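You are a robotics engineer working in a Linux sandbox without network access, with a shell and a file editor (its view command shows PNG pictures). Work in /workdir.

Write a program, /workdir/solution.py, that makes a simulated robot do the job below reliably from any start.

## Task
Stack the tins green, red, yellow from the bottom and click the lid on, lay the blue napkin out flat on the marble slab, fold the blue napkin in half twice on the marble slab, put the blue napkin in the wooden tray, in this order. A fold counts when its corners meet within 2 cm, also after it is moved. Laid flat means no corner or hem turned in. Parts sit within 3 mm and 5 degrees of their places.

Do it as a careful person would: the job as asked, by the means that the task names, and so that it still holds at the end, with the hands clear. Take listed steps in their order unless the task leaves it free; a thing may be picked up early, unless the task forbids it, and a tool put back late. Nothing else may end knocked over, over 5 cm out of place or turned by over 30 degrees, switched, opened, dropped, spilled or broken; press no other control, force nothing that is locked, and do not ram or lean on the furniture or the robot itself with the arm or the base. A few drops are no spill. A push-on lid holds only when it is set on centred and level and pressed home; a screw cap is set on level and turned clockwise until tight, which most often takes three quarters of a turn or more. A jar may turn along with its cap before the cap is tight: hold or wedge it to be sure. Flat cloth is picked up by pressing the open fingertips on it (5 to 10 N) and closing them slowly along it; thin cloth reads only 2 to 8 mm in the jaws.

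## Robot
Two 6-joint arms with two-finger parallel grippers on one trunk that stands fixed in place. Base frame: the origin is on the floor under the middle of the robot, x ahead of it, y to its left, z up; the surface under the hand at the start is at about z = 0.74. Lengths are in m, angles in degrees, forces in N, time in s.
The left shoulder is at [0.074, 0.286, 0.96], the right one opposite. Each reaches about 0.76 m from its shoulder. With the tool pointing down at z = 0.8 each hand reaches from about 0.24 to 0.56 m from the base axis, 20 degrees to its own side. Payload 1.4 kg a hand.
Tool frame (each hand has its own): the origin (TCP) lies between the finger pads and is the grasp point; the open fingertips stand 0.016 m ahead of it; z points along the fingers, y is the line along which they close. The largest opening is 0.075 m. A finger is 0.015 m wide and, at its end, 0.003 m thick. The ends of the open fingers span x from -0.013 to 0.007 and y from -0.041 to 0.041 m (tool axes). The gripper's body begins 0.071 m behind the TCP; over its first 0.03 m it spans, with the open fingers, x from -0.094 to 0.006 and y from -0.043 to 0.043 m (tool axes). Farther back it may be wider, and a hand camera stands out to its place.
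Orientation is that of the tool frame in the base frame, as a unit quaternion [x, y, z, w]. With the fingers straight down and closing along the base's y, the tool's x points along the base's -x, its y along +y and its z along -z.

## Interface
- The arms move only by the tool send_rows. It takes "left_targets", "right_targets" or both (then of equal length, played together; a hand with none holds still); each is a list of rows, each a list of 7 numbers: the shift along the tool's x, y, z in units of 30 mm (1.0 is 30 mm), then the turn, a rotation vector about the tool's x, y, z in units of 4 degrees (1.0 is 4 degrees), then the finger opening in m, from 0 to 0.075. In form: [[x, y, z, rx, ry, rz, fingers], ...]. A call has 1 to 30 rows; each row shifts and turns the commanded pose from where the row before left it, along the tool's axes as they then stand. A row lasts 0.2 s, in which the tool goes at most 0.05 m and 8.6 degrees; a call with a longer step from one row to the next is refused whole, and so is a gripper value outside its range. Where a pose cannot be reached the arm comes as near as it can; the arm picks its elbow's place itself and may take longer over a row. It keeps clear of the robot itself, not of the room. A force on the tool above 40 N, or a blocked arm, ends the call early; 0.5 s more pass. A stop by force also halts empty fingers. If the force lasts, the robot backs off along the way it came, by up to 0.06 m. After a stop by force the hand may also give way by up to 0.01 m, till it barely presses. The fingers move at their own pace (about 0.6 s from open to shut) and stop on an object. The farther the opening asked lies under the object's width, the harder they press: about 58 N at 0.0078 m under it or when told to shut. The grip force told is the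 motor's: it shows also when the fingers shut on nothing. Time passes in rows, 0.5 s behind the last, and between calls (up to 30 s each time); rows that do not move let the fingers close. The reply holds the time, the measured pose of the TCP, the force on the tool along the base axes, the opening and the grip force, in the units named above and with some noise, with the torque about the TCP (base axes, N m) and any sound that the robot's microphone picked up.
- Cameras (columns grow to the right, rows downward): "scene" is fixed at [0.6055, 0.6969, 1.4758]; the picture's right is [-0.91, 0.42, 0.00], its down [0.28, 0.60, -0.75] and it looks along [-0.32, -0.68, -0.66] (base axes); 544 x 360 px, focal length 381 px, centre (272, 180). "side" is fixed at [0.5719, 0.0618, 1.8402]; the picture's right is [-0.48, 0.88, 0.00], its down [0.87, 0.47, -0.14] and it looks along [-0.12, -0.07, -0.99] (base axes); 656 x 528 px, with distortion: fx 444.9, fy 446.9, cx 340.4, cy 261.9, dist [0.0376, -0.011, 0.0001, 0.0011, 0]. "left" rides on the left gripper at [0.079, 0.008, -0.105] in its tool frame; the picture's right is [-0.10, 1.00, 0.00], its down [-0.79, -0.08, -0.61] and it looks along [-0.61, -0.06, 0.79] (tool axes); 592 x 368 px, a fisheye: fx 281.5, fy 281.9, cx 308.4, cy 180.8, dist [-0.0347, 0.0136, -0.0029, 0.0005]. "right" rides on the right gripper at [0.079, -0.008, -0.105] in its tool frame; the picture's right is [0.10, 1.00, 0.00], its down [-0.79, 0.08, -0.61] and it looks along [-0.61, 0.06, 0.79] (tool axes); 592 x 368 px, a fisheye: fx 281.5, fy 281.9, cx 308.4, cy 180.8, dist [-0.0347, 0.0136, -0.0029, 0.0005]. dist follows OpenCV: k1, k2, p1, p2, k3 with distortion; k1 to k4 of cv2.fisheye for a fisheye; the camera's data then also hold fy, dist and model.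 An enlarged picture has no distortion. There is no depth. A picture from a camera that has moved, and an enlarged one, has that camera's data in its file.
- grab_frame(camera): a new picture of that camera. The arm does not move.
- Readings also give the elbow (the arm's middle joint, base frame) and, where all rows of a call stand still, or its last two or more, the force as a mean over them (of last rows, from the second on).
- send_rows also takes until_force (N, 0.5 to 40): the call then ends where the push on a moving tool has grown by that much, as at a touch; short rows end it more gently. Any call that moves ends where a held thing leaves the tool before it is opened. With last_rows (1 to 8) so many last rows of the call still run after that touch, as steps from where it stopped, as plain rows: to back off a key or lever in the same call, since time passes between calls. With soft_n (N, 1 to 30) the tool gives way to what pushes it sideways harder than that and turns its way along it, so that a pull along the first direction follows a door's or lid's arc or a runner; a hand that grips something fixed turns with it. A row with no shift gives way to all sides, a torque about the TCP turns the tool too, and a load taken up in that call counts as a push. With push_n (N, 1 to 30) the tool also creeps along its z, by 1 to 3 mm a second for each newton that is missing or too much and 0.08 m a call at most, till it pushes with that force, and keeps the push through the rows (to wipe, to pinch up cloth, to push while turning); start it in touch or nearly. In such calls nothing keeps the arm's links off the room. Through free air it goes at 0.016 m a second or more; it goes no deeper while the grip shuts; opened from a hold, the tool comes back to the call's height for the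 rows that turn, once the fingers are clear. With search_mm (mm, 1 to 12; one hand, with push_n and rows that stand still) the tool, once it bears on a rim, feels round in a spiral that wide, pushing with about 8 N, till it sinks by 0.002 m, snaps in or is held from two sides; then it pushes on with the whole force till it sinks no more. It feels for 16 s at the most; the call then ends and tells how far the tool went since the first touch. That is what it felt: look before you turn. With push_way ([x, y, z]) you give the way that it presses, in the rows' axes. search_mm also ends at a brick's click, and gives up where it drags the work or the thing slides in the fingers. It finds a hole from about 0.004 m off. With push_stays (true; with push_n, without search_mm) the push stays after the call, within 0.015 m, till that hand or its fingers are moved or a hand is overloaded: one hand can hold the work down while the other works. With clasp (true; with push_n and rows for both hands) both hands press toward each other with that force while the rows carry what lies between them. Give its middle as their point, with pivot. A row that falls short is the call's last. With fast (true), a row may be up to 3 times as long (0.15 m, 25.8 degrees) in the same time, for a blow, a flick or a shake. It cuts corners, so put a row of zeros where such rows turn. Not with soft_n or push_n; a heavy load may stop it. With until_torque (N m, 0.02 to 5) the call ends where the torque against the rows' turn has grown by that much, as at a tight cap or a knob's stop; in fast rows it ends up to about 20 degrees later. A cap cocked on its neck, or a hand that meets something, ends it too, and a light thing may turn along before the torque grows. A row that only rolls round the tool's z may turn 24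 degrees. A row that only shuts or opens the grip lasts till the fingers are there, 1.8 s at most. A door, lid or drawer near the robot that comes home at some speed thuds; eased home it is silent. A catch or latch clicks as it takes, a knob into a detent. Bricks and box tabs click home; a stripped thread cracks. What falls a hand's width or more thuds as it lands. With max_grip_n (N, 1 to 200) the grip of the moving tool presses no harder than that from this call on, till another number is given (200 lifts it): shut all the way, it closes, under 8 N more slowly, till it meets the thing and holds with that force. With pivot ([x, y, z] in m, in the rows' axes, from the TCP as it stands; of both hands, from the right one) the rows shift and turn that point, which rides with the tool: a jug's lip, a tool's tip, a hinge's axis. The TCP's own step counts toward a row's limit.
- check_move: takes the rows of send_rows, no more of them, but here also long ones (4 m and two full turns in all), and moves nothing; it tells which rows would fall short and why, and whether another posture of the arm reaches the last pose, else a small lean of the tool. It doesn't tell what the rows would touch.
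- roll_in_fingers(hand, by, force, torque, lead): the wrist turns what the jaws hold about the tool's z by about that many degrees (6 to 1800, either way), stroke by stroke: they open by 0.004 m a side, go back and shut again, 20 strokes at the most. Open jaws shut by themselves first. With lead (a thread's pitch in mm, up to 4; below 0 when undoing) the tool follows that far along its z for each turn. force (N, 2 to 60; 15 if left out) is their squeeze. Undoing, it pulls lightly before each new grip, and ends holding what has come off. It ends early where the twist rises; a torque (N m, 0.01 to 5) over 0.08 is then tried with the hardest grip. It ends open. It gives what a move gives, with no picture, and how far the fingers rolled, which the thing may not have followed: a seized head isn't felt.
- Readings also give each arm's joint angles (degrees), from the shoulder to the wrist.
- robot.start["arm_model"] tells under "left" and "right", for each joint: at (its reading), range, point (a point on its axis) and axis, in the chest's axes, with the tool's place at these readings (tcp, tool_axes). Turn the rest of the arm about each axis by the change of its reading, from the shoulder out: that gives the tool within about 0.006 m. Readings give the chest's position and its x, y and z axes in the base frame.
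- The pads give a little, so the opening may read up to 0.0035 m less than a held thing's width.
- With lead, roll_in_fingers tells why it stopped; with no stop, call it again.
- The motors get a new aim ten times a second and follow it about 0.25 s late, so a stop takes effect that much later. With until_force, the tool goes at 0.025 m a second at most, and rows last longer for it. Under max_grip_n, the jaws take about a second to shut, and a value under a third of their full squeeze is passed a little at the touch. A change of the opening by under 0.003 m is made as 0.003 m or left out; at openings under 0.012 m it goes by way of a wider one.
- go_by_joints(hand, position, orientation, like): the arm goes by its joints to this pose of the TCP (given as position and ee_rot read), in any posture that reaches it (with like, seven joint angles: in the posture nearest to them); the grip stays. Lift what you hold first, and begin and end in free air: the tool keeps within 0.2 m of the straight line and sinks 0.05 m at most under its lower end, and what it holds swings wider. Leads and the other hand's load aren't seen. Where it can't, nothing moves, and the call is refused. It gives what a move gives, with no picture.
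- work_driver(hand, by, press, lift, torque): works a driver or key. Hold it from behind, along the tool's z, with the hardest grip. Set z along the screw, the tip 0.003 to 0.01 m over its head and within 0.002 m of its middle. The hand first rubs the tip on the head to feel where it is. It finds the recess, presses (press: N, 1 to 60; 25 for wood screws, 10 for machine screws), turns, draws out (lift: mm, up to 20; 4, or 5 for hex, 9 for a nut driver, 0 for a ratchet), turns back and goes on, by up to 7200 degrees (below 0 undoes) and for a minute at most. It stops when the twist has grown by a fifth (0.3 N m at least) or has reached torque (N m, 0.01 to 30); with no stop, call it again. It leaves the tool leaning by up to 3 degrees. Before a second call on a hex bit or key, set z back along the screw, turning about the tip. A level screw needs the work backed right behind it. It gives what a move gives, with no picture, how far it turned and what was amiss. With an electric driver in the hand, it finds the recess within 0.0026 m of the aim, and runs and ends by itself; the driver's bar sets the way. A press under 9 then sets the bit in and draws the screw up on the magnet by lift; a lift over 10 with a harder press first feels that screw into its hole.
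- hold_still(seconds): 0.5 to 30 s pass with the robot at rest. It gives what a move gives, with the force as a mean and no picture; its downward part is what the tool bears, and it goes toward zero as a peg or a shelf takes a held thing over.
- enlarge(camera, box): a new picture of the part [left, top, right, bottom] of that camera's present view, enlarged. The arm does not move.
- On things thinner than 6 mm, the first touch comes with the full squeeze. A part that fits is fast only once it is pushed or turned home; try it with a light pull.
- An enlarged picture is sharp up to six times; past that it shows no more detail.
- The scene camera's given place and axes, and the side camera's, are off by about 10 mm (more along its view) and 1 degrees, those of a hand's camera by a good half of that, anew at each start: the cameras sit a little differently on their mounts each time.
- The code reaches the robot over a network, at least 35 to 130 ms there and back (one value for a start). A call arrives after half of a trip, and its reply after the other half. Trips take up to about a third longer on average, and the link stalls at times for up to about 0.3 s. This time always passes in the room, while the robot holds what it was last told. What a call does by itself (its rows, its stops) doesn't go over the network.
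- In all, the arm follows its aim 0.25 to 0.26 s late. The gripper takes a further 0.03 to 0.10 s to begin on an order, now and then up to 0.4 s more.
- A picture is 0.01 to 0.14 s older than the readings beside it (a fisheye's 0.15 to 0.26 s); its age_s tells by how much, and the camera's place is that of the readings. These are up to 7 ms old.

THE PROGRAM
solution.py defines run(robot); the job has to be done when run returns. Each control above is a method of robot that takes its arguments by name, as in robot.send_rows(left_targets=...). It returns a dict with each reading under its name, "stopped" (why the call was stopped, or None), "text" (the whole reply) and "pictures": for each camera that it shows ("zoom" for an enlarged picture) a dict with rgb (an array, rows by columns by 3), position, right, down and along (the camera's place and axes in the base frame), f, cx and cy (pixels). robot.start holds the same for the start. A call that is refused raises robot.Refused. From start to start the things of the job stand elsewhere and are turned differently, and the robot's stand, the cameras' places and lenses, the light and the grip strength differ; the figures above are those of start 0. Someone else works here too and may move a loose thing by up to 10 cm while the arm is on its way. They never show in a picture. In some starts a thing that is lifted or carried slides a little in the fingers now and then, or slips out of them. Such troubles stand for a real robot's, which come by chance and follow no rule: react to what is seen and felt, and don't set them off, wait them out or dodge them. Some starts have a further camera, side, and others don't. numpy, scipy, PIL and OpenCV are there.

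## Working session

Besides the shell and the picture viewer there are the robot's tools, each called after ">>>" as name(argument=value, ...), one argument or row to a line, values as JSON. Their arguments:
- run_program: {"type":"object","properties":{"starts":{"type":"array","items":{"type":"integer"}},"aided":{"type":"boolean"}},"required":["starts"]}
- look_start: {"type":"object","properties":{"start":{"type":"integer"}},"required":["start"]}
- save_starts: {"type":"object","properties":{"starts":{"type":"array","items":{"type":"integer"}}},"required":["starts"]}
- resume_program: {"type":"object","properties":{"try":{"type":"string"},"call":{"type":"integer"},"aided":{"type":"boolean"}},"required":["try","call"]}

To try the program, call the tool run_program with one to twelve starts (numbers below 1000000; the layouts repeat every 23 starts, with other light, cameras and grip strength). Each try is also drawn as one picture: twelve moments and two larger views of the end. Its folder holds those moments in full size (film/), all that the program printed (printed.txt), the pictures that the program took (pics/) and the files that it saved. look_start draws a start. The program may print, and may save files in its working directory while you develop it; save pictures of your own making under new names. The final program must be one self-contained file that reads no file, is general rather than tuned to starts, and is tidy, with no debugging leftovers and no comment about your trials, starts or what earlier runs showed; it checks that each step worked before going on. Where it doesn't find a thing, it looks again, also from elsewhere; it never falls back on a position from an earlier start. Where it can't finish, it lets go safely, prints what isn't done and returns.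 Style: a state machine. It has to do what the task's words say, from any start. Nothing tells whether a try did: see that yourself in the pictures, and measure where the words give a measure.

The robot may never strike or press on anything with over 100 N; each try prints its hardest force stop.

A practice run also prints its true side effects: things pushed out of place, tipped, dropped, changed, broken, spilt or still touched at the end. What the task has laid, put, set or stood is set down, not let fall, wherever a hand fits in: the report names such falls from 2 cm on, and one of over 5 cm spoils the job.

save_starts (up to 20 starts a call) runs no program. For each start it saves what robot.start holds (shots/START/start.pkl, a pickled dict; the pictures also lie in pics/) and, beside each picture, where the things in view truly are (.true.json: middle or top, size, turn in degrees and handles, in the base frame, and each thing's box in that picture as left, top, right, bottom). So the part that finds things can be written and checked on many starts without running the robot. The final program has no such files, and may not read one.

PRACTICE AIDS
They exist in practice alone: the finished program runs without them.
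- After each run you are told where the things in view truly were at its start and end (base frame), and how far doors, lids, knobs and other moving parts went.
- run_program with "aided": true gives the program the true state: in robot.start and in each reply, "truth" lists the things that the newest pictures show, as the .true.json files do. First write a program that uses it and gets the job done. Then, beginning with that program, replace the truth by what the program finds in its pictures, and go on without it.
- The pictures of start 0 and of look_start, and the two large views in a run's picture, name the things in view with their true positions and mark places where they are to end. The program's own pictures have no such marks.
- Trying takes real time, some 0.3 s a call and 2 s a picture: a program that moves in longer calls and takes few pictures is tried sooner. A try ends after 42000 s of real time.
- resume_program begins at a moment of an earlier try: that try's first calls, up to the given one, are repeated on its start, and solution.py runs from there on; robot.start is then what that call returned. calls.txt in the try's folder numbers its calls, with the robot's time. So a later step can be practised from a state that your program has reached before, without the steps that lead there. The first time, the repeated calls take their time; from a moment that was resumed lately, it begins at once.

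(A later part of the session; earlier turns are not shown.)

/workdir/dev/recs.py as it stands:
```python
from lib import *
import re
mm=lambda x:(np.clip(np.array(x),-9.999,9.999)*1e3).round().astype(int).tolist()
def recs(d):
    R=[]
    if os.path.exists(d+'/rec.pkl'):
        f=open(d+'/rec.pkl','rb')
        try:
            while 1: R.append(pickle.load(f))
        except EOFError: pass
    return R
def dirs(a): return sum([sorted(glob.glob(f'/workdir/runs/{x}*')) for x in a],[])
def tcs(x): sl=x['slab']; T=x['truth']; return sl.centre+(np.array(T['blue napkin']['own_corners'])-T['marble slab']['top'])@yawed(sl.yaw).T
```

```bash
cd /workdir && cat src/c_rig.py
```

```text
# ---------------------------------------------------------------- the arms

# Balls that wrap the hand: x, y, z from the shut fingertips, the share of the opening that adds to y, and the radius.
HAND_BALLS = np.array([[x, side * y, z, side / 2, radius]
                       for x, y, z, radius in [(-0.003, 0.001, -0.012, 0.012), (-0.014, 0.003, -0.042, 0.021),
                                               (-0.015, 0.008, -0.078, 0.025), (-0.07, 0.008, -0.078, 0.025)]
                       for side in (-1, 1)] + [[0.083, 0, -0.128, 0, 0.025], [-0.044, 0, -0.11, 0, 0.05]])
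ARM_RADII = np.r_[HAND_BALLS[:, 4], 0.045, 0.045, 0.05, 0.045, 0.045, 0.055, 0.045, 0.045, 0.055]
NO_ARM = np.zeros((len(ARM_RADII), 3))
OPEN_FINGERTIPS = np.array([[0.0064, -0.039, -0.001], [0.0064, 0.039, -0.001]])
FINGER_SHAPE = np.array([[0.009, -0.002, 0.002], [0.009, 0.006, 0.002], [-0.008, -0.002, 0.002],
                         [-0.06, -0.002, -0.085], [0.004, -0.002, -0.085], [0.004, 0.03, -0.085]])
PALM_SHAPE = np.array(list(itertools.product((-0.094, 0.008), (-0.046, 0.046), (-0.08, -0.117))))


def arms_apart(balls, others):
    squares = np.sum(balls ** 2, -1)[..., None] + np.sum(others ** 2, -1)[..., None, :] - 2 * balls @ np.swapaxes(others, -1, -2)
    return (np.sqrt(np.abs(squares)) - ARM_RADII[:, None] - ARM_RADII).min((-1, -2))


class Arm:
    """One arm: its readings, what it was last told, and how its true pose differs from the read one."""

    # Spreads of the calibrated errors: joint zeros, sag per N m, the camera's mount and the arm's.
    SPREAD = np.r_[np.radians([0.6, 0.6, 0.6, 3, 2.5, 3]), np.radians([0.01, 0.04, 0.04, 0.3, 0.3, 0.3]),
                   [0.008] * 3, np.radians([0.5] * 3), [0.004] * 3, np.radians([0.3, 1.0, 0.1])]
    SAG = np.radians([0, 0.14, 0, 0.35, 0.7, 0])
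    PLAY = np.radians(0.12)

    def __init__(self, name, start):
        self.name = name
        chest = pose(np.array(start["chest axes"]).T, start["chest position"])
        self.chain = Chain(start["arm_model"][name], chest)
        self.lens = View(start["pictures"][name])
        self.mount = inverse(self.chain.tool) @ self.lens.frame
        self.errors = np.zeros(len(self.SPREAD))
        self.play = np.zeros(6)
        self.balance = np.ones(3, np.float32)
        self.read(start)
        self.aim = self.angles
        self.jaw = self.opening

    def read(self, reply):
        axes = Rotation.from_quat(reply[self.name + "_ee_rot"]).as_matrix()
        self.angles = self.chain.solve(pose(axes, reply[self.name + "_position"] + TIP_AHEAD * axes[:, 2]))[0]
        self.opening = float(np.clip(reply[self.name + "_opening"], 0, JAW_OPEN))
        self.posture = {key: [float(value) for value in reply[f"{self.name}_{reading}"]]
                        for key, reading in (("position", "position"), ("orientation", "ee_rot"), ("like", "joint angles"))}
        self.force = np.array(reply.get(self.name + "_mean force", reply[self.name + "_wrist_force"]))

    def _bend(self, angles, errors):
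        """True minus read joint angles."""
        hand = self.chain.forward(angles) @ np.array([-0.04, 0, -0.12, 1])
        return errors[:6] + (self.SAG + errors[6:12]) * self.chain.torques(angles, hand[..., :3], -10 * UP)

    def _stand(self, errors):
        """How the whole arm is displaced; the readings are about right in the home posture."""
        home = self.chain.forward(self.chain.home + self._bend(self.chain.home, errors))
        return shifted(small_pose(errors[18:]), self.chain.tool[:3, 3]) @ pose(np.eye(3), -home[:3, 3])

    def true_pose(self, angles, errors=None, play=None):
        errors = self.errors if errors is None else errors
        bent = angles + self._bend(angles, errors) + (self.play if play is None else play)
        return self._stand(errors) @ self.chain.forward(bent)

    def camera_in_hand(self, errors=None):
        errors = self.errors if errors is None else errors
        return self.mount @ small_pose(errors[12:18])

    def solve(self, target):
        """The joint readings at which the hand truly has a pose, and the degrees of room there."""
        angles, room = self.chain.solve(inverse(self._stand(self.errors)) @ target)
        angles = angles - self._bend(angles, self.errors) - self.play
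        return angles, np.minimum(self.chain.solve(self.chain.forward(angles))[1], room + 2)

    @property
    def pose(self):
        return self.true_pose(self.angles)

    @property
    def tip(self):
        return self.pose[:3, 3]

    def shifted_aims(self, shifts):
        return self.solve(shifted(self.true_pose(self.aim), shifts))[0]

    def pushing(self, targets, force):
        """The aims with which the soft joints exert a force at the fingertips in these poses."""
        angles = self.solve(targets)[0]
        return angles + self.chain.torques(angles, targets[..., :3, 3], force) / JOINT_STIFFNESS

    def rows(self, track, openings):
        """The rows for send_rows that lead through a list of joint aims."""
        poses = self.chain.forward(track) @ pose(np.eye(3), -TIP_AHEAD * UP)
        steps = inverse(poses[:-1]) @ poses[1:]
        return np.c_[steps[:, :3, 3] / 0.03, np.degrees(rotvec_of(steps[:, :3, :3])) / 4, np.broadcast_to(openings, len(steps))]

    def outward(self, point):
        return bearing(point - self.chain.foot)

    def distance(self, point):
        return norm(level(point - self.chain.foot))

    def balls(self, angles, opening=None):
        """The middles of balls with ARM_RADII that wrap the arm, from the fingertips to the shoulder."""
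        points, axes = self.chain.joints(angles)
        shoulder, elbow, knuckle, wrist = np.moveaxis(points[..., 1:5, :], -2, 0)
        motor = wrist - 0.06 * self.chain.signs[4] * axes[..., 4, :]
        limbs = np.stack([motor, wrist, *np.linspace(knuckle, elbow, 4), *np.linspace(elbow, shoulder, 4)[1:]], -2)
        hand = HAND_BALLS[:, :3] + HAND_BALLS[:, 3:4] * [0, self.opening if opening is None else opening, 0]
        return np.concatenate([apply(self.true_pose(angles), hand), limbs], -2)


class Rig:
    """Both arms with their cameras, and what they have to keep clear of."""

    def __init__(self, robot):
        self.robot = robot
        self.arms = self.left, self.right = [Arm(name, robot.start) for name in HANDS]
        self.slab, self.tray = None, None
        self.posts = {"mast": (2 * UP, 0.04)}
        self.sounds = ""
        self.random = np.random.default_rng(0)

    def other(self, arm):
        return self.right if arm is self.left else self.left

    def nearer(self, point):
        return min(self.arms, key=lambda arm: arm.distance(point))

    @property
    def table(self):
        return TABLE_HEIGHT if self.slab is None else self.slab.centre[2] - SLAB_THICKNESS

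    def on_surface(self, points):
        heights = SLAB_THICKNESS * (self.slab.beyond(level(points)) < 0)
        if self.tray is not None:
            beyond = self.tray.beyond(level(points))
            heights = np.select([beyond < -TRAY_WALL, beyond < 0], [TRAY_FLOOR, TRAY_HEIGHT], heights)
        return at_height(points, self.table + heights)

    # ------------------------------------------------------------ keeping clear

    def clearance(self, arm, angles, opening=JAW_OPEN, ignore=(), other_balls=None):
        """The least distance of the arm from the table, the robot and the upright things in posts."""
        balls, other = arm.balls(angles, opening), self.other(arm)
        others = other.balls(other.angles) if other_balls is None else other_balls
        hand, both_radii = slice(len(HAND_BALLS)), ARM_RADII[:, None] + ARM_RADII
        past_trunk = np.where(LEFT, np.abs(balls), balls) - np.abs(arm.chain.foot) - [0.11, 0.12, -0.05]
        gaps = [(balls[..., 4:, 2] - ARM_RADII[4:]).min(-1) - self.table - TRAY_HEIGHT + 0.004,
                arms_apart(balls, others),
                (norm(balls[..., hand, None, :] - balls[..., None, -3:, :]) - both_radii[hand, -3:]).min((-1, -2)) - 0.015,
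                (norm(np.maximum(past_trunk, 0)) - ARM_RADII)[..., :-3].min(-1)]
        for name, (top, radius) in self.posts.items():
            if name not in ignore:
                beside, above = norm(level(balls - top)) - radius, balls[..., 2] - top[2]
                gaps.append((np.hypot(np.maximum(beside, 0), np.maximum(above, 0)) - ARM_RADII).min(-1))
        return np.min(gaps, axis=0)

    def strain(self, arm, targets, opening, ignore=(), other_balls=None):
        """A cost for poses: small in easy reach, infinite out of reach or too close to something."""
        angles, room = arm.solve(targets)
        clear = self.clearance(arm, angles, opening, ignore, other_balls)
        cost = np.maximum(12 - room, 0) / 12 + np.maximum(0.025 - clear, 0) / 0.025
        return np.where((room > 2) & (clear > 0.004), cost, np.inf)

    @staticmethod
    def cheapest_route(arm, options, costs, start):
        """Picks one pose from each row of options so that costs and joint travel are least; returns poses and cost."""
        totals, previous, choices = np.zeros(1), arm.solve(start)[0][None], []
        for angles, cost in zip(arm.solve(options)[0], costs):
            ways = totals + 10 * cdist(angles, previous, "sqeuclidean")
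            totals, previous = ways.min(1) + cost, angles
            choices.append(ways.argmin(1))
        picks = [totals.argmin()]
        for choice in choices[:0:-1]:
            picks.insert(0, choice[picks[0]])
        return options[np.arange(len(options)), picks], totals.min()

    # ------------------------------------------------------------ moving

    def note(self, reply):
        for arm in self.arms:
            arm.read(reply)
        self.sounds += " ".join(line for line in reply["text"].splitlines() if line.startswith("heard"))

    def wait(self, seconds=0.5):
        self.note(self.robot.hold_still(seconds=seconds))

    def send(self, tracks, jaws=None):
        """Plays one list of joint aims per arm, a row each; a step that is too long for a row is halved."""
        tracks = {arm: np.array([arm.aim, *track]) for arm, track in tracks.items()}
        rows = {arm: arm.rows(track, (jaws or {}).get(arm, arm.jaw)) for arm, track in tracks.items()}
        too_long = np.any([(norm(steps[:, :3]) > 1.63) | (norm(steps[:, 3:6]) > 2.1) for steps in rows.values()], axis=0)
        if too_long.any():
            long = np.flatnonzero(too_long)
            return self.send({arm: np.insert(track[1:], long, (track[long] + track[long + 1]) / 2, 0) for arm, track in tracks.items()},
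                             {arm: np.repeat(steps[:, 6], 1 + too_long) for arm, steps in rows.items()})
        for first in range(0, len(too_long), 30):
            reply = self.robot.send_rows(**{arm.name + "_targets": rows[arm][first:first + 30].tolist() for arm in rows})
            self.note(reply)
            for arm, track in tracks.items():
                arm.aim, arm.jaw = track[:first + 31][-1], rows[arm][:first + 30][-1, 6]
            if reply["stopped"] or "out of reach" in reply["text"]:
                for arm in tracks:
                    self.relax(arm)
            if reply["stopped"]:
                raise Setback(reply["stopped"])

    def relax(self, arm):
        """Aims an arm at where it is, so that the aim from which rows count is known again."""
        arm.aim = arm.angles
        with contextlib.suppress(self.robot.Refused):
            self.note(self.robot.go_by_joints(hand=arm.name, **arm.posture))

    def swing(self, goals, pace=0.045):
        """Moves arms straight in joint space."""
        count = 1
        while True:
            tracks = {arm: np.linspace(arm.aim, goal, count + 1) for arm, goal in goals.items()}
            steps = [gap(arm.chain.forward(track[:-1]), arm.chain.forward(track[1:])) for arm, track in tracks.items()]
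            excess = max(max(way.max() / pace, angle.max() / 8) for way, angle in steps)
            if excess <= 1:
                return self.send({arm: track[1:] for arm, track in tracks.items()})
            count = int(np.ceil(count * excess))

    def follow(self, routes, pace=0.03):
        """Moves hands together along straight lines through lists of poses; pace is in metres a row."""
        routes = {arm: np.array([arm.true_pose(arm.aim), *route]) for arm, route in routes.items()}
        needs = [np.maximum(way / pace, angle / 7) for way, angle in (gap(r[:-1], r[1:]) for r in routes.values())]
        counts = np.maximum(np.ceil(np.max(needs, axis=0)), 1).astype(int)
        tracks = {}
        for arm, route in routes.items():
            poses = np.concatenate([blend(a, b, np.arange(1, n + 1) / n) for a, b, n in zip(route, route[1:], counts)])
            angles, room = arm.solve(poses)
            if room.min() < -12:
                raise Setback(f"the {arm.name} arm cannot follow its way")
            tracks[arm] = np.clip(angles, *arm.chain.limits.T)
        self.send(tracks)

    def go(self, arm, target, pace=0.03):
        self.follow({arm: [target]}, pace)

    def travel(self, arm, target, opening=JAW_OPEN):
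        """Takes an empty hand to a pose, by a detour if something is in the way."""
        self.relax(arm)
        goal, widest = arm.solve(target)[0], max(opening, arm.opening)
        arm.jaw = opening
        need = min(0.025, self.clearance(arm, np.array([arm.angles, goal]), widest).min() - 0.003)
        if self.clearance(arm, np.linspace(arm.angles, goal, 25), widest).min() < need:
            middle = (arm.angles + goal) / 2
            vias = middle + self.random.normal(size=(200, 6)) * np.linspace(0.1, 0.6, 200)[:, None]
            vias, room = arm.chain.solve(arm.chain.forward(vias))
            vias = vias[room > 3]
            ways = np.concatenate([np.linspace(arm.angles, vias, 14), np.linspace(vias, goal, 14)])
            clear = self.clearance(arm, ways, widest).min(0)
            if clear.max() < min(need, 0.003):
                raise Setback(f"no free way for the {arm.name} arm")
            self.swing({arm: vias[np.argmax(np.minimum(clear, need) - 0.002 * norm(vias - middle))]})
        self.swing({arm: goal})

    def settle(self, targets, within=0.001, tries=8):
        """Nudges the aims until the joints' friction and sag no longer keep the hands off their poses."""
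        for _ in range(tries):
            aims = {}
            for arm, target in targets.items():
                way, angle = gap(arm.pose, target)
                if way > within or angle > 1.0:
                    aims[arm] = arm.aim + np.clip(arm.solve(target)[0] - arm.angles, -0.03, 0.03)
            if not aims:
                break
            self.swing(aims)

    def press(self, forces, rows=2, air=0.0):
        """Goes through a gap of air, then shifts the aims so that the soft joints add these forces at the fingertips."""
        tracks = {}
        for arm, force in forces.items():
            touch = arm.shifted_aims(air * unit(force))
            tracks[arm] = np.linspace(touch, touch + arm.chain.torques(arm.angles, arm.tip, force) / JOINT_STIFFNESS, rows + 1)
        self.send(tracks)

    def set_jaws(self, openings):
        self.send({arm: [arm.aim] for arm in openings}, openings)

    def rest_pose(self, arm):
        side = np.sign(arm.chain.foot[1])
        return hand_pose(at_height(arm.chain.foot + 0.27 * heading(0.7 * side), 1.03), 0.7 * side, 0.4)

    def rest(self, arm):
        if gap(arm.pose, self.rest_pose(arm))[0] > 0.03:
            self.travel(arm, self.rest_pose(arm))

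    # ------------------------------------------------------------ looking

    def sight(self, arm, poses, points):
        """Which points the camera would see, past its open fingers and the other arm, from hand poses."""
        cameras = poses @ arm.camera_in_hand()
        local = apply(inverse(cameras), points)
        across, down = np.moveaxis(local[..., :2] / np.maximum(local[..., 2:], 1e-3), -1, 0)
        past_fingers = (down < -0.16 + 0.7 * np.clip(np.abs(across) - 0.35, 0, 0.6)) | ((np.abs(across) < 0.18) & (down < 0.2))
        other = self.other(arm)
        eyes = cameras[..., None, :3, 3]
        balls = other.balls(other.angles) - eyes
        rays = unit(points - eyes)
        along = np.maximum(rays @ np.swapaxes(balls, -1, -2), 0)
        past_arm = (norm(balls)[..., None, :] ** 2 - along ** 2 > ARM_RADII ** 2)[..., 2:].all(-1)
        return past_fingers & past_arm & (np.abs(across) < 1.0) & (down > -1.05)

    def lookouts(self, arm, middle, heights, count=6000):
        """Reachable, clear hand poses around a point, and their joint angles."""
        random = self.random.uniform
        swing = arm.outward(middle) + random(-0.7, 0.7, count)
        tips = at_height(arm.chain.foot + random(0.15, 0.62, (count, 1)) * heading(swing), self.table + random(*heights, count))
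        poses = hand_pose(tips, swing + random(-1.8, 1.8, count), random(0, 0.9, count), swing + random(-1.2, 1.2, count))
        poses = poses[(arm.chain.solve(poses)[1] > 7) & (tips[:, 0] > 0.24) & (np.abs(swing) < 1.2)]
        angles = arm.solve(poses)[0]
        clear = self.clearance(arm, angles) > 0.03
        return poses[clear], angles[clear]

    def go_look(self, arm, points, steepness=1.0, away_from=None):
        """Takes an open hand to where its camera sees the points at about that sine of slope, and returns the view."""
        poses, angles = self.lookouts(arm, points.mean(0), (0.14, 0.45))
        eyes = (poses @ arm.camera_in_hand())[:, :3, 3]
        score = (4 * self.sight(arm, poses, points).mean(1) - 2 * np.abs(unit(eyes[:, None] - points)[..., 2] - steepness).mean(1)
                 - 0.05 * np.abs(angles - arm.angles).max(1))
        if away_from is not None:
            score += 3 * np.minimum(norm(eyes - away_from), 0.2)
        best = np.argsort(-score)[:30]
        direct = self.clearance(arm, np.linspace(arm.angles, angles[best], 12)[2:]).min(0) > 0.025
        for choice in best[np.argsort(-score[best] - 0.3 * direct)][::10]:
            with contextlib.suppress(Setback):
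                self.travel(arm, poses[choice])
                return self.look(arm, points)
        raise Setback(f"the {arm.name} arm cannot get to where it would see")

    def snapshot(self, arm, points):
        """An enlarged picture from a hand's camera that takes in the points, with the robot masked out."""
        self.wait()
        lens = arm.lens
        lens.frame = arm.pose @ arm.camera_in_hand()
        pixels = np.clip(lens.project(points), [60, 0], lens.size - [60, 0])
        low = np.minimum(pixels.min(0), lens.size - 100)
        box = np.r_[low, np.maximum(pixels.max(0), low + [100, 40])]
        view = View(self.robot.enlarge(camera=arm.name, box=[int(v) for v in box])["pictures"]["zoom"], arm.balance)
        view.frame = lens.frame
        view.cover(apply(arm.pose, PALM_SHAPE))
        for side in (-1, 1):
            view.cover(apply(arm.pose, (FINGER_SHAPE + [0, arm.opening / 2, 0]) * [1, side, 1]))
        other = self.other(arm)
        for middle, radius in zip(other.balls(other.angles), ARM_RADII):
            view.cover(middle + ring(0, radius) @ turn_onto(UP, middle - view.eye).T)
        return view

    def register(self, arm, view, spread, doubts):
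        """Corrects a view's pose, and the arm's play with it, by the slab's edges; returns those edges."""
        def camera(play):
            return arm.true_pose(arm.angles, play=play) @ arm.camera_in_hand()

        for doubt in doubts:
            edges = slab_edges(view, self.slab, doubt)
            arm.play = least_squares(lambda play: np.r_[edge_misfit(camera(play), edges, self.slab), play / spread],
                                     np.zeros(6), loss="soft_l1", x_scale=0.01).x
            view.frame = camera(arm.play)
        return edges

    def look(self, arm, points):
        arm.play = np.zeros(6)
        view = self.snapshot(arm, points)
        self.register(arm, view, Arm.PLAY, [0.02])
        return view

    # ------------------------------------------------------------ calibrating

    def locate_slab(self):
        """Finds the slab roughly, from the hands' present places or else from others."""
        for swing in (None, 0.0, -0.6, 0.6):
            if swing is not None:
                self.swing({arm: arm.solve(hand_pose(at_height(arm.chain.foot + 0.27 * heading(swing), 1.0), swing, 0.25))[0]
                            for arm in self.arms})
            cameras = HANDS + ("scene",)
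            views = [View(self.robot.grab_frame(camera=name)["pictures"][name]) for name in cameras]
            score, slab = max((find_slab(view) for view in views), key=lambda found: found[0])
            if score > 0.45:
                self.slab = slab
                return
        raise Setback("the marble slab is not in sight")

    def measure_fingertips(self, arm):
        """Holds the open fingers in front of the slab and returns the rays to their tips."""
        poses, angles = self.lookouts(arm, self.slab.centre, (0.12, 0.2))
        eyes = (poses @ arm.camera_in_hand())[:, None, :3, 3]
        rays = unit(apply(poses, OPEN_FINGERTIPS) - eyes)
        behind = eyes + rays * (self.slab.centre[2] - eyes[..., 2:]) / np.minimum(rays[..., 2:], -0.01)
        order = np.argsort(self.slab.beyond(behind).max(1) + 0.02 * np.abs(angles - arm.angles).max(1))
        for choice in order[:40:10]:
            self.travel(arm, poses[choice])
            tips = apply(arm.pose, OPEN_FINGERTIPS)
            view = self.snapshot(arm, apply(arm.pose, ring(0, 0.058)))
            rays = find_fingertips(view, view.project(tips))
            if rays is not None:
                return rays
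        raise Setback(f"the {arm.name} fingertips cannot be made out")

    def sight_slab(self, arm, count=10):
        """Views the slab from postures that differ much; returns joint angles, view and edge rays for each."""
        outline = self.slab.outline(8)
        poses, angles = self.lookouts(arm, self.slab.centre, (0.12, 0.35))
        seen = self.sight(arm, poses, outline).mean(1)
        good = seen >= min(0.6, np.percentile(seen, 90))
        poses, angles, chosen = poses[good], angles[good], [seen[good].argmax()]
        weights = np.array([2, 2, 1.5, 2, 2, 0.7])
        while len(chosen) < count:
            chosen.append(norm((angles[:, None] - angles[chosen]) * weights).min(1).argmax())
        sightings = []
        while chosen:
            nearest = min(chosen, key=lambda i: np.abs(angles[i] - arm.angles).max())
            chosen.remove(nearest)
            self.travel(arm, poses[nearest])
            view = self.snapshot(arm, Square(self.slab.centre, self.slab.yaw, SLAB_SIDE + 0.08).outline(4))
            edges = self.register(arm, view, 0.06, [0.13, 0.05, 0.012])
            arm.play = np.zeros(6)
            if len(set(edges[:, 0])) >= 3:
                sightings.append((arm.angles, view, edges))
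        if len(sightings) < 6:
            raise Setback(f"the {arm.name} camera saw too little of the slab")
        return list(zip(*sightings))

    def calibrate(self):
        """Fits both arms' errors and the slab's place to views of the slab and of the fingertips."""
        angles, views, edges, tips = {}, {}, {}, {}
        for arm in self.arms:
            self.rest(self.other(arm))
            angles[arm], views[arm], edges[arm] = self.sight_slab(arm)
            tips[arm] = self.measure_fingertips(arm)
        spread = np.r_[0.05, 0.05, 0.003, 0.1, Arm.SPREAD, Arm.SPREAD]

        def unpack(values):
            values = values * spread
            slab = Square(self.slab.centre + values[:3], self.slab.yaw + values[3], SLAB_SIDE)
            return slab, dict(zip(self.arms, values[4:].reshape(2, -1)))

        def cameras(arm, errors):
            return arm.true_pose(np.array(angles[arm]), errors[arm]) @ arm.camera_in_hand(errors[arm])

        def misfit(values):
            slab, errors = unpack(values)
            parts = [values]
            for arm in self.arms:
                rays = unit(apply(inverse(arm.camera_in_hand(errors[arm])), OPEN_FINGERTIPS))
                parts.append((rays - tips[arm]).ravel() / 0.002)
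                parts += [edge_misfit(camera, seen, slab) / 2 for camera, seen in zip(cameras(arm, errors), edges[arm])]
            return np.concatenate(parts)

        values = np.zeros(len(spread))
        for doubt in (0.015, 0.006, 0.004):
            values = least_squares(misfit, values, loss="soft_l1", max_nfev=25, ftol=1e-4).x
            slab, errors = unpack(values)
            for arm in self.arms:
                for view, camera in zip(views[arm], cameras(arm, errors)):
                    view.frame = camera
                edges[arm] = [slab_edges(view, slab, doubt) for view in views[arm]]
        if np.median(np.abs(misfit(values))) > 0.7 or min(sum(map(len, edges[arm])) for arm in self.arms) < 500:
            raise Setback("the views of the slab do not agree")
        self.slab = slab
        for arm in self.arms:
            arm.errors = errors[arm]
            arm.balance = arm.balance * white_balance(views[arm], slab)
```

```bash
cd /workdir && cat dev/x.sh && cat exp/loop.py && cat exp/v225.py && cat dev/clothhooks.py && cat dev/t_pk5.py
```

```text
#!/bin/bash
cd /workdir; dev/mkexp.sh src/*.py dev/hooks.py dev/jobhooks.py dev/clothhooks.py "$@"
FIRST_FOLD=(0.014,0.014); SECOND_FOLD=(0.03,0.03); LIMIT=1e9; SOFT,HARD=2800,4300
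def main(job):
    el=lambda:time.time()-SPY.t0; errors=0
    while job.state!='done' and el()<HARD+500*(job.folds>0) and errors<5 and job.visits['find_parts']<10:
        s=job.state; job.visits[s]+=1
        try:
            job.step()
            if s in('fold_once','fold_twice','line_up','put_away') and job.state!='find_napkin':
                fixed('scene',job.napkin.cloth.centre,0.14 if s in('fold_once','slide_out') else 0.1,s); spread4(s)
            if job.state=='finish' and el()<SOFT:
                log('AGAIN'); job.folds=0; job.state=job.next_for_napkin()
        except Exception: log(traceback.format_exc()); errors+=1; job.state='find_napkin'
def pairs(n):
    c=truec(n.rig)[LASTN['order']]; return 'left',mm(c[2]-c[3]),'right',mm(c[1]-c[0]),'low',mm(c[3]-n.rig.left.tip),mm(c[0]-n.rig.right.tip),'span',mm(n.rig.left.tip-n.rig.right.tip)
_wrap(Napkin,'landing_mismatch',lambda n,r,arm:(LASTN.__setitem__(arm.name,r),arm is n.rig.right and log('NOTE landed',LASTN.get('var'),'est',mm(LASTN['left']),mm(r),*pairs(n))))
_land=Napkin.land
def land(n,top,way,sides):
    rig,h=n.rig,n.hands
    for v in ['A',*np.random.permutation(list('BCD'))][:4 if SPY.n%2 else 0]:
        LASTN['var']=v; s={a:x*(0.150/0.146 if v=='B' else 1) for a,x in sides.items()}; w=way; t=top
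        if v=='C': t=top-0.1*AHEAD; w=np.linspace(t,way[-1],6)[1:]
        if v in 'BC': h.carry({a:[t+x+0.001*UP] for a,x in s.items()})
        rig.wait(1.0); close_up(rig,rig.left,0.2); log('NOTE hang',v,*pairs(n))
        h.carry({a:w+x for a,x in s.items()},0.0,0.0,0.048 if v=='D' else 0.03)
        list(map(n.landing_mismatch,sides))
        h.carry({a:[at_height(way[-2],top[2]),top]+x for a,x in sides.items()})
    LASTN['var']='real'; _land(n,top,way,sides)
Napkin.land=land
_turn=ClothHands.turn_over
def turn_over(h,origins,slants,onward,pace,stations):
    if stations[-1][1]>0.02: return _turn(h,origins,slants,onward,pace,stations)
    rig=h.rig; b=0.009*(SPY.n%2); log('NOTE bias',b); st=np.array(stations)+[b,0,0]
    _turn(h,origins,slants,onward,pace,[*st[:2],[-0.025+b,0.036,120]])
    for a in rig.arms: rig.look(a,disc(LASTN['low']+(0.15*LEFT if a is rig.left else 0),0.12))
    _state(rig,'stop'); rec('stop',rig,low=LASTN['low'])
    _turn(h,origins,slants,onward,pace,st[2:])
ClothHands.turn_over=turn_over
_put=Napkin.put_away
def put_away(n):
    v=SPY.n%2; log('NOTE put variant',v); relc(n.rig,'before'); p=ClothHands.pinch; t=ClothHands.touch
    def pinch(h,bites):
        for b in bites.values():
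            if v: b.dip=np.radians(6)
        p(h,bites); close_up(h.rig,list(bites)[0],0.2); relc(h.rig,'pinched')
    ClothHands.pinch=pinch
    if v: ClothHands.touch=lambda h,bites,force:t(h,bites,force+5)
    try: return _put(n)
    finally: ClothHands.pinch=p; ClothHands.touch=t; relc(n.rig,'after')
Napkin.put_away=put_away
def quick(robot,run,n,base=0):
    job=restore(robot,run,n); SPY.n=base
    job.__dict__.setdefault('layings',1); job.__dict__.setdefault('draws',0); job.__dict__.setdefault('pulls',0); job.__dict__.setdefault('remedies',0); job.napkin.__dict__.pop('lane',None); job.rig.__dict__.setdefault('tray',getattr(job.napkin,'tray',None)); job.folds=job.folds or 0; job.napkin.__dict__.setdefault('spine',heading(2.6)); job.napkin.hands.misses=0; JOB[0]=job
    for a in job.rig.arms: a.read(robot.start); a.aim=a.angles; a.jaw=a.opening if a.opening>0.008 else 0.0; job.rig.relax(a)
    return job
def nap(tag=''):
    t=tru('blue napkin'); c=np.array(t['own_corners']); log('NAP',tag,(c*1e3).round().astype(int).tolist(),'open',t['lies_open'],'top',t['top_z'],'jaws',[round(SPY.last[h+'_opening']*1e3,1) for h in HANDS if h+'_opening' in SPY.last]); return c
def desc(p): return f"yaw {np.degrees(bearing(-(turn_onto(p[:3, 2], -UP) @ p[:3, 0]))):.0f} z {p[:3,2].round(2)}"
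def close_up(rig,arm,r=0.06): rig.snapshot(arm,ring(arm.tip,r))
def script(f,*ck):
    global run
    def run(robot):
        job=quick(robot,*ck)
        try: f(job,job.rig,ClothHands(job.rig))
        except Exception: log(traceback.format_exc())
        log('END')
LASTN={}
def _ci(c,r,plan,views,*a): LASTN['views']=list(views)
_wrap(Cloth,'__init__',_ci)
def _dump():
    os.makedirs('n',exist_ok=True); pickle.dump(LASTN['d'],open(f"n/{LASTN['d']['n']:04d}.pkl",'wb'))
def _obs(n,r,centre,*a):
    c=n.cloth; im=np.zeros(c.plan.points.shape,np.uint8)
    for v in LASTN['views'][::-1]:
        s=v.shows(c.plan.points); im[s]=v.sample(c.plan.points).clip(0,255)[s]
    t=SPY.truth.get('blue napkin'); sl=n.rig.slab; tc=None
    if t: tc=sl.centre+(np.array(t['own_corners'])-SPY.truth['marble slab']['top'])@yawed(sl.yaw).T
    who=[f.name for f in traceback.extract_stack() if f.name not in('g','_obs')][-1]
    LASTN['d']=dict(n=SPY.n,who=who,im=cv2.imencode('.png',im)[1],centre=c.plan.points.mean((0,1)),c=c.centre,outline=c.outline,hem=c.near_hem(),true=tc,open=t and t['lies_open'],bites=[],slab=sl.__dict__); _dump()
    log('  seen',who,len(LASTN['views']),'share',round(c.share,2),'hem',norm(np.diff(c.near_hem(),axis=0)).round(3),'open',t and t['lies_open'])
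_wrap(Napkin,'observe',_obs)
_pinch=ClothHands.pinch
def _pn(h,bites,*a):
    if 'd' in LASTN: LASTN['d']['bites']+=[(b.edge,b.inward) for b in bites.values()]; _dump()
    try: _pinch(h,bites,*a)
    finally: log('  drawn',[(a.name,round(a.opening*1e3,1),mm(a.tip-b.middle),desc(a.pose)) for a,b in bites.items()])
ClothHands.pinch=_pn
_gather=ClothHands.gather
def _gn(h,bites,*a):
    try: return _gather(h,bites,*a)
    finally: log('  drawn',[(a.name,round(a.opening*1e3,1),mm(a.tip-b.middle),desc(a.pose)) for a,b in bites.items()])
ClothHands.gather=_gn
FILM=False
_follow=Rig.follow
def _fo(rig,routes,pace=0.03):
    r=np.array(list(routes.values())[0])
    if FILM and traceback.extract_stack()[-2].name=='carry' and r[:,2,3].max()>1.0:
        j=r[:,2,3].argmax()+1; _follow(rig,{a:q[:j] for a,q in routes.items()},pace)
        fixed('scene',np.mean([a.tip for a in routes],0)-0.16*UP,0.21,'hang'); routes={a:q[j:] for a,q in routes.items()}
    _follow(rig,routes,pace)
Rig.follow=_fo
Cloth.__getstate__=lambda c:{**c.__dict__,'views':[]}
Plan.__getstate__=lambda p:{**p.__dict__,'points':p.points.astype(np.float32)}
def _shape(j,r,*a):
    c=j.napkin.cloth
    try:
        co=c.corners; sides=np.roll(co,-1,0)-co; m=lambda x:(np.array(x)*1e3).round().astype(int).tolist()
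        s=['sides',m(norm(sides)),'cg',m(c.gaps(co)),'eg',m(c.gaps((co+np.linspace(0.1,.9,12)[:,None,None]*sides).reshape(-1,3)).max())]
        if 'blue napkin' in SPY.truth: tc=np.array(tru('blue napkin')['own_corners']); s+=['true',m(norm(np.roll(tc,-1,0)-tc)),m(norm(tc[:2]-tc[2:])),tru('blue napkin')['lies_open']]
        log('  SHAPE',j.state,'->',r,*s)
        if j.folds and 'blue napkin' in SPY.truth: nap()
    except Exception as e: log('  SHAPE',e)
_wrap(Job,'next_for_napkin',_shape)
def _mi(c,r,corner,legs,pale):
    e=''; f=find_top_corner(c.views,corner,legs,pale)
    if 'blue napkin' in SPY.truth: t=truec(JOB[0].rig); d=t-corner; d=d[norm(d)<0.07]; e=mm(d[np.argsort(-d[:,2])]@np.r_[legs,[UP]].T)
    log('  swatch',mm(r),f is not None and mm(legs@(f-corner)),'true',e); rec('mismatch',JOB[0].rig,corner=corner,legs=legs,pale=pale,found=f,est=c.corners)
_wrap(Cloth,'mismatch',_mi)
JOB=[None]
_step=Job.step
def _st(j): JOB[0]=j; _step(j)
Job.step=_st
LIMIT=2400
def _lim(j,r):
    if time.time()-SPY.t0>LIMIT and not j.folds: raise TimeoutError('dev limit')
_wrap(Job,'step',_lim)
from t_pk3 import *
import lib
def bound(c,corner,legs):
    pl=((c.outline-corner)@np.linalg.pinv(legs)); pl=pl[pl.max(1)<0.07]
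    return corner+(np.percentile(pl,4,axis=0)+0.001)@legs
def ftc(views, corner, legs, pale_hems):
    steps = np.arange(-7, 68) / 1000
    points = corner + 0.002 * UP + np.dstack(np.meshgrid(steps, steps)) @ legs
    stripes = [(np.arange(0.5, 40) / 1000 + STRIPE_WIDTH * (not pale)) % CHECK_PITCH < STRIPE_WIDTH for pale in pale_hems]
    check = np.outer(2 - stripes[1], 2 - stripes[0]).astype(np.float32)
    fits = cv2.matchTemplate(*(cv2.GaussianBlur(image, (0, 0), 1.5) for image in (tints(views, points), check)), cv2.TM_CCOEFF_NORMED)
    best = np.unravel_index(np.argmax(fits - 5 * norm(points - corner)[:len(fits), :len(fits)]), fits.shape)
    return points[best], fits[best]
for pat,k in (('fold_once',2),('fold_once',1),('fold_twice',0),('put_away',0)):
  out=[]
  for p,c,co in packets(pat):
    T=p['true']; legs=legs_of(co)[k]; pale=p['pale'][k]; f,s=ftc(c.views,co[k],legs,pale); t=norm(level(T[k]-T[k^1])) if k else cdist(T[:,:2],T[:,:2]).max(); b=bound(c,co[k],legs)
    out.append((t,f"{p['d'].split('start')[1]}@{p['n']} t{mm(t)} b{mm(norm(level(f-b)))} g{mm(c.gaps(b[None])[0])} s{s*100:.0f}"))
  print(pat,k); print(' | '.join(x for _,x in sorted(out)))
```

```bash
cd /workdir && cat exp/common.py && cat dev/jobhooks.py
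```

```text
mm=lambda x:(np.clip(x,-9.999,9.999)*1e3).round().astype(int).tolist()
def runno(): return int(os.getcwd().split('/runs/')[1][:3])
def truec(rig):
    sl=rig.slab; return sl.centre+(np.array(tru('blue napkin')['own_corners'])-SPY.truth['marble slab']['top'])@yawed(sl.yaw).T
def spread4(tag=''):
    if 'blue napkin' not in SPY.truth: return
    c=np.array(tru('blue napkin')['own_corners']); d=cdist(c,c)[np.triu_indices(4,1)]; log('SPREAD',tag,mm(d[d<0.15]),mm(c-[0,0,0.75]),'top',mm(tru('blue napkin')['top_z']-0.75))
MOMENTS={}
def moment(run,ck,call=None):
    for l in open(f'/workdir/runs/{run}/calls.txt'):
        if l.split()[0]==str(call or ck): MOMENTS[float(l.split()[1])]=(run,ck,call or ck)
def moment2(run,ck,run2,call):
    for l in open(f'/workdir/runs/{run2}/calls.txt'):
        if l.split()[0]==str(call): MOMENTS[float(l.split()[1])]=(run,ck,call)
def auto(f):
    global run
    def run(robot):
        k=min(MOMENTS,key=lambda k:abs(k-robot.start['time'])); job=quick(robot,*MOMENTS[k]); log('FROM',MOMENTS[k]); job.__dict__.setdefault('leeway',1.0)
        try: f(job,job.rig,job.napkin)
        except Exception: log(traceback.format_exc())
        log('END')
STOP=(); ONCE=True; MAXV=3
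def main(job):
    while job.state!='done' and job.visits[job.state]<MAXV and job.state not in STOP:
        s=job.state; job.visits[s]+=1; job.step()
        if s in('fold_once','fold_twice','line_up','put_away'):
            fixed('scene',job.napkin.cloth.centre,0.14 if s=='fold_once' else 0.1,s); spread4(s)
            if ONCE and (s=='put_away' and job.state!='find_napkin' or not job.folds and job.state!='find_napkin'): break
def onward(job,rig,n): job.state='find_napkin'; main(job)
def relc(rig,tag,ref=2):
    c=truec(rig); d=cdist(c,c).max(); log('REL',tag,mm(c-at_height(c[ref],rig.slab.centre[2])),'max3',mm(d),'max2',mm(cdist(c[:,:2],c[:,:2]).max()),'ref',mm(c[ref,:2]),'top',mm(tru('blue napkin')['top_z']-0.75))
_rel=ClothHands.release
def _rel2(h,arms): arms=list(arms); log('  release at',[round(a.opening*1e3,1) for a in arms]); _rel(h,arms)
ClothHands.release=_rel2
def rec(tag,rig,**k):
    if 'blue napkin' in SPY.truth: pickle.dump(dict(tag=tag,n=SPY.n,true=truec(rig),top=tru('blue napkin')['top_z'],tips={a.name:a.pose for a in rig.arms},jaws={a.name:a.opening for a in rig.arms},**k),open('rec.pkl','ab'))
def _around(name):
    f=getattr(Napkin,name)
    def g(n):
        rec('before '+name,n.rig,est=n.cloth.corners); r=f(n); rec('after '+name,n.rig,est=n.cloth.corners,box=n.cloth.box,r=r); log('  RESULT',name,r and np.round(r*1e3)); return r
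    setattr(Napkin,name,g)
for _n in('fold_once','fold_twice','line_up','put_away'): _around(_n)
_wrap(Napkin,'worst_flaw',lambda n,r:log('  flaw',mm(r[0]-n.cloth.centre)[:2],r[1].round(1)[:2],mm(r[2])))
JAM=0.0075; PP=dict(slant=0.85,a=0.021,b=0.021,d=0.03,bite=0.0115,x=0.46,z=0.01,w=0.028)
_wrap(Rig,'set_jaws',lambda rig,r,o:max(o.values())==0 and JOB[0].napkin.hands.holders and log('  shut',[round(a.opening*1e3,1) for a in o]))
_wrap(ClothHands,'pinch',lambda h,*a:rec('pinched',h.rig)); _wrap(ClothHands,'gather',lambda h,*a:rec('pinched',h.rig))
_ns=nearest_stripe
def nearest_stripe(views,point,across):
    r=_ns(views,point,across); log('  stripe','left' if point[1]>JOB[0].napkin.cloth.centre[1] else 'right',round(r@across*1e3,1)); return r
def stat(n,tag):
    if 'blue napkin' not in SPY.truth: return
    rig=n.rig; c=truec(rig); c=c[cdist(n.cloth.corners,c).argmin(1)]; e=n.cloth.corners; LASTN['order']=cdist(e,truec(rig)).argmin(1)
    log('NOTE',tag,'sides',mm(norm(level(np.roll(c,-1,0)-c))),mm(norm(np.roll(e,-1,0)-e)),'diag',mm(norm(level(c[2:]-c[:2]))),mm(norm(e[2:]-e[:2])),'z',mm(c[:,2]-rig.slab.centre[2]),'top',mm(tru('blue napkin')['top_z']-0.75),'open',tru('blue napkin')['lies_open'],'share',round(n.cloth.share,3),'at',mm(e.mean(0)-rig.slab.centre)[:2],round(np.degrees(n.skew_to(rig.slab))))
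_f1=Napkin.fold_once
def _fold1(n):
    stat(n,'flat'); r=_f1(n)
    if 'blue napkin' in SPY.truth: c=truec(n.rig)[LASTN['order']]; e=n.cloth.corners; log('NOTE result left',mm(c[2]-c[3]),'right',mm(c[1]-c[0]),'top',mm(tru('blue napkin')['top_z']-0.75),'est',mm(r),'sides',mm(norm(np.roll(e,-1,0)-e)))
    return r
Napkin.fold_once=_fold1
_wrap(Napkin,'smooth',lambda n,r:stat(n,'smoothed'))
_wrap(Napkin,'take_middle_line',lambda n,r,*_:[close_up(n.rig,a,0.05) for a in n.rig.arms])
def _sc(h,r,arm,corner,*a):
    if 'blue napkin' in SPY.truth: log('NOTE in hand',mm(h.rig.slab.beyond(corner)),mm(sorted(apply(inverse(arm.pose),truec(h.rig)),key=norm)[:2]),arm.opening,mm(arm.tip-corner))
    close_up(h.rig,arm)
_wrap(ClothHands,'scoop',_sc)
def _lo(n,r,goal):
    if 'blue napkin' in SPY.truth: log('NOTE lower',mm(r[0]-goal),mm(sorted(truec(n.rig)-r[0],key=norm)[:2]),np.degrees(bearing(r[1])).round())
    if 'blue napkin' in SPY.truth: LASTN['o4']=np.argsort(truec(n.rig)[:,2])
_wrap(Napkin,'see_lower_corner',_lo)
def _so(n,r):
    if 'blue napkin' in SPY.truth: slab=n.rig.slab; near,far=n.folded[:2]; c=np.array(sorted(truec(n.rig),key=lambda p:norm(p-near))[:2]); log('NOTE overhang est',mm(slab.beyond(near)),round(bearing(far-near),2),'true',mm(slab.beyond(c)),'z',mm(c[:,2]-slab.centre[2]))
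_wrap(Napkin,'slide_out',_so)
_wrap(Napkin,'see_lower_corner',lambda n,r,g:LASTN.update(low=r[0]))
def _state(rig,tag):
    r=LASTN['low']
    if 'blue napkin' in SPY.truth:
        c=truec(rig); o=LASTN['o4']; log('NOTE',tag,'tip',mm(rig.right.tip-r),'low',mm(c[o[:2]]-r),'top',mm(c[o[2:]]-r),'z',rig.right.pose[:3,2].round(1))
def _rv(n,r,corner,legs):
    LASTN['low']=r
    if 'blue napkin' in SPY.truth: log('NOTE review',mm(r-corner),mm(sorted(truec(n.rig)-r,key=norm)[:2]))
_wrap(Napkin,'review_lower_corner',_rv)
def _to(h,r,origins,slants,onward,pace,stations):
    rig=h.rig
    if stations[-1][1]<0.02: [close_up(rig,a,0.12) for a in rig.arms]; _state(rig,'laid'); rec('laid',rig,low=LASTN['low'])
_wrap(ClothHands,'turn_over',_to)
_wrap(Napkin,'fold_twice',lambda n,r:(_state(n.rig,'final'),log('NOTE packet',mm(n.folded-LASTN['low']))))
def rel(a,b):
    try: return ((np.array(tru(a)['centre'])-tru(b)['centre'])*1e3).round(1),tru(a)['tilt']
    except Exception: return ''
def _cg(t,v): h=t.held; log('  grip',t.load,(t.grip[:3,3]*1e3).round(1),'tilt',np.degrees(h[:2,2]).round(1),'open',t.carrier.opening)
_wrap(Tiffin,'check_grip',_cg)
_wrap(Tiffin,'plan',lambda t,r,n:log('PLAN',n,r[0].name,r[2]))
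_wrap(Tiffin,'aim_at_stack',lambda t,r:log('  aimed',rel(t.load,t.stack[-1]),((t.held[:3,3]-t.places[t.stack[-1]])*1e3).round(1)))
_wrap(Tiffin,'refind',lambda t,r,a,n:log('  refind',n,r[:3,3],np.degrees(r[:2,2]).round(1)))
Job.report=lambda j,e:log('SETBACK',j.state,repr(e),[f.name for f in traceback.extract_tb(e.__traceback__) if f.name!='g'][1:])
def checkpoint(job):
    r=job.rig.robot; job.rig.robot=None; os.makedirs('ck',exist_ok=True)
    class P(pickle.Pickler):
        def persistent_id(s,o): return o.__name__ if isinstance(o,type) and globals().get(o.__name__) is o and o.__module__==Job.__module__ else None
    with open(f'ck/{SPY.n:04d}.pkl','wb') as f: P(f).dump((job,SPY.truth))
    job.rig.robot=r
def restore(robot,run,n):
    global SPY
    class U(pickle.Unpickler):
        def persistent_load(s,name): return globals()[name]
    job,truth=U(open(f'/workdir/runs/{run}/ck/{n:04d}.pkl','rb')).load()
    SPY=job.rig.robot=Spy(robot,n); SPY.truth={**truth,**SPY.truth}
    return job
_wrap(Job,'step',lambda j,r:(log('STATE ->',j.state,'cpu',round(time.process_time()),{k[:4]:round(v) for k,v in BUSY.items()}),checkpoint(j)))
RESUME=None
def main(job): job.run()
def run(robot):
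    global SPY
    if RESUME: job=restore(robot,*RESUME)
    else: SPY=Spy(robot); job=Job(SPY)
    try: main(job)
    except Exception: log(traceback.format_exc())
    log('END')
```

```bash
cd /workdir && cat dev/ed.py && cat dev/t_rev.py && cat dev/lib.py && cat dev/hooks.py | head -80 && ls runs | tail -40 | tr '\n' ' '
```

```text
def ed(f,*pairs):
    f=f if f[0]=='/' else '/workdir/'+f; s=open(f).read()
    for a,b in zip(pairs[::2],pairs[1::2]):
        assert s.count(a)==1,(s.count(a),a)
        s=s.replace(a,b)
    open(f,'w').write(s)

def cut(f,a,b,new=''):
    f='/workdir/'+f; s=open(f).read(); i=s.index(a); j=s.index(b,i) if b else len(s); open(f,'w').write(s[:i]+new+s[j:])
from recs import *
ims=[]
for d in dirs(sys.argv[1:]):
    L=open(d+'/log.txt').read().splitlines()
    for l in L:
        if 'NOTE lower' in l: b=np.radians([float(x) for x in l.split('[')[-1].strip(']').split()]); legs=heading(b); n0=int(l[1:].split()[0]); lo=np.array(eval(re.search(r'\[\[.*\]\]',l)[0]))/1e3
        if 'NOTE review' in l:
          n=int(l[1:].split()[0]); parts=[]
          for k,w in ((n0,0.17),(n,0.075)):
            x=lv(f'{d}/v/{k:04d}.pkl'); v=x['v']; T=tcs(x); sl=x['slab']; T=T[np.argsort(-T[:,0])[:2]]
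            e=at_height(T.mean(0)-lo.mean(0),sl.centre[2]); s=0.00055
            P=e+np.dstack(np.meshgrid(np.arange(w,-0.025,-s),np.arange(-0.035,0.09,s)))@legs[::-1]
            im=u8(v.sample(P)*1.3*(0.5+0.5*v.shows(P))[...,None])
            px=lambda p:(int((w-(p-e)@legs[1])/s),int((0.035+(p-e)@legs[0])/s))
            try:
                c=Cloth(Plan(e+0.06*legs[1],0.13,0.001),[v],18)
                for p in c.outline: cv2.circle(im,px(p),1,(255,255,0),-1)
                cv2.drawMarker(im,px(c.sharpen(e,legs)),(0,255,255),0,12)
            except Setback as s_: print(s_)
            for p in T: cv2.circle(im,px(p),3,(0,255,0) if p[2]-sl.centre[2]<0.005 else (255,0,0),-1)
            cv2.drawMarker(im,px(e),(255,0,255),0,12)
            cv2.putText(im,f"{d.split('start')[1]}@{k} {mm(v.eye-e)}",(1,14),0,0.4,(255,0,0),1); parts.append(im)
          ims.append(np.hstack(parts))
print(len(ims)); save('v',montage(ims[:18],3))
import sys,glob,pickle,os
sys.path.insert(0,'/workdir/dev')
from mont import *
for _f in sorted(glob.glob('/workdir/src/*.py')): exec(compile(open(_f).read(),_f,'exec'))
np.set_printoptions(precision=4, suppress=True, linewidth=180)
def lv(f):
    d=pickle.load(open(f,'rb')); v=View.__new__(View); v.__dict__=d['view']; v.rgb=v.rgb.astype(np.float32); d['v']=v; v.__dict__.setdefault('glare',225)
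    if 'slab' in d: d['slab']=Square(**d['slab'])
    return d
def rundir(r): return sorted(glob.glob(f'/workdir/runs/{r}')+glob.glob(f'/workdir/runs/{r}_*'))[0]
def views(r,lo=0,hi=99999): return [lv(f) for f in sorted(glob.glob(rundir(r)+'/v/*.pkl')) if lo<=int(os.path.basename(f)[:4])<=hi]
def u8(a): return np.ascontiguousarray(np.clip(a,0,255).astype(np.uint8))
def ck(run,n=None):
    class U(pickle.Unpickler):
        def persistent_load(s,name): return globals()[name]
    fs=sorted(glob.glob(rundir(run)+'/ck/*.pkl'))
    return U(open(fs[-1] if n is None else f'{rundir(run)}/ck/{n:04d}.pkl','rb')).load()
import json
def things(s): 
    T={}
    for f in glob.glob(f'/workdir/shots/{s}/pics/*.true.json'): T.update({t['name']:t for t in json.load(open(f))['things']})
    return T
class FakeRobot:
    def __init__(s,n): s.start=load(n)
def fake(n):
    rig=Rig(FakeRobot(n)); T=things(n); rig.slab=Square(np.array(T['marble slab']['top']),0.0,SLAB_SIDE)
    g=np.array(T['green tiffin tin']['centre']); rig.posts['lid']=(at_height(g,0.871),0.045); rig.posts['knob']=(at_height(g,0.888),0.013)
    return rig,T


# ================================================================ DEV HOOKS
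import pickle, time, os, traceback, copy
np.set_printoptions(precision=4, suppress=True, linewidth=180)
_lf = open('log.txt', 'a') if '/runs/' in os.getcwd() else None
class Spy:
    def __init__(s, robot, n=0):
        s._r=robot; s.n=n; s.start=robot.start; s.Refused=robot.Refused; s.truth={}; s.t=robot.start.get('time',0); s.see(robot.start); s.t0=time.time(); print(time.strftime('%H:%M:%S'),file=_lf)
    def see(s,r):
        for t in r.get('truth') or []: s.truth[t['name']]=t
        s.t=r.get('time',s.t); s.last=r
    def __getattr__(s, name):
        f=getattr(s._r,name)
        def call(**k):
            s.n+=1
            t1=time.time()
            try: r=f(**k)
            except s.Refused as e: log('  REFUSED',name,e); raise
            s.see(r); BUSY[name]+=time.time()-t1
            extra=[l for l in r['text'].splitlines() if not l.startswith(('time','left_','right_','chest','taken','stops so far')) and 'f, cx' not in l and 'joints allow' not in l]
            if extra or r['stopped']: log('  REPLY',name,r['stopped'],extra,r.get('left_joint angles'),r.get('right_joint angles'))
            return r
        return call
SPY=None; SHOTS=[]; BUSY=collections.Counter()
def log(*a): print(f'[{SPY.n} {SPY.t:.0f}s {time.time()-SPY.t0:.0f}r]' if SPY else '',*a,file=_lf,flush=True)
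def keep(view,tag='',**k):
    v=copy.copy(view); v.rgb=view.rgb.clip(0,255).astype(np.uint8)
    os.makedirs('v',exist_ok=True); pickle.dump(dict(view=v.__dict__,tag=tag,n=SPY.n,truth=copy.deepcopy(SPY.truth),**k),open(f'v/{SPY.n:04d}.pkl','wb'))
def _wrap(cls,name,after):
    f=getattr(cls,name)
    def g(self,*a,**k):
        r=f(self,*a,**k); after(self,r,*a,**k); return r
    setattr(cls,name,g)
_keep=lambda rig,v,arm,*a,**k: keep(v,arm.name,hand=arm.pose,opening=arm.opening,slab=rig.slab.__dict__)
_wrap(Rig,'snapshot',_keep); _wrap(Rig,'look',_keep)
_FIX={}
def fixed(cam,c,r,tag=''):
    if cam not in _FIX: _FIX[cam]=View(SPY.grab_frame(camera=cam)['pictures'][cam])
    v=_FIX[cam]; px=v.project(np.array(c)+r*np.r_[np.eye(3),-np.eye(3)])
    box=np.clip(np.r_[px.min(0),px.max(0)],0,np.r_[v.size,v.size]).round().astype(int).tolist()
    try: keep(View(SPY.enlarge(camera=cam,box=box)['pictures']['zoom']),cam+' '+str(tag))
    except SPY.Refused as e: log('refused',e)
def tru(n): return [t for k,t in SPY.truth.items() if n in k][0]
219_start53 220_start53 221_start65 221_start66 221_start69 221_start71 221_start73 221_start74 221_start76 221_start78 221_start80 221_start81 221_start86 221_start87 222_start53 223_start53 224_start101 224_start102 224_start103 224_start105 224_start108 224_start109 224_start110 224_start92 224_start93 224_start96 224_start97 224_start99 225_start117 225_start119 225_start122 225_start123 225_start124 225_start126 225_start127 225_start129 225_start132 225_start133 225_start134 225_start135 
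```

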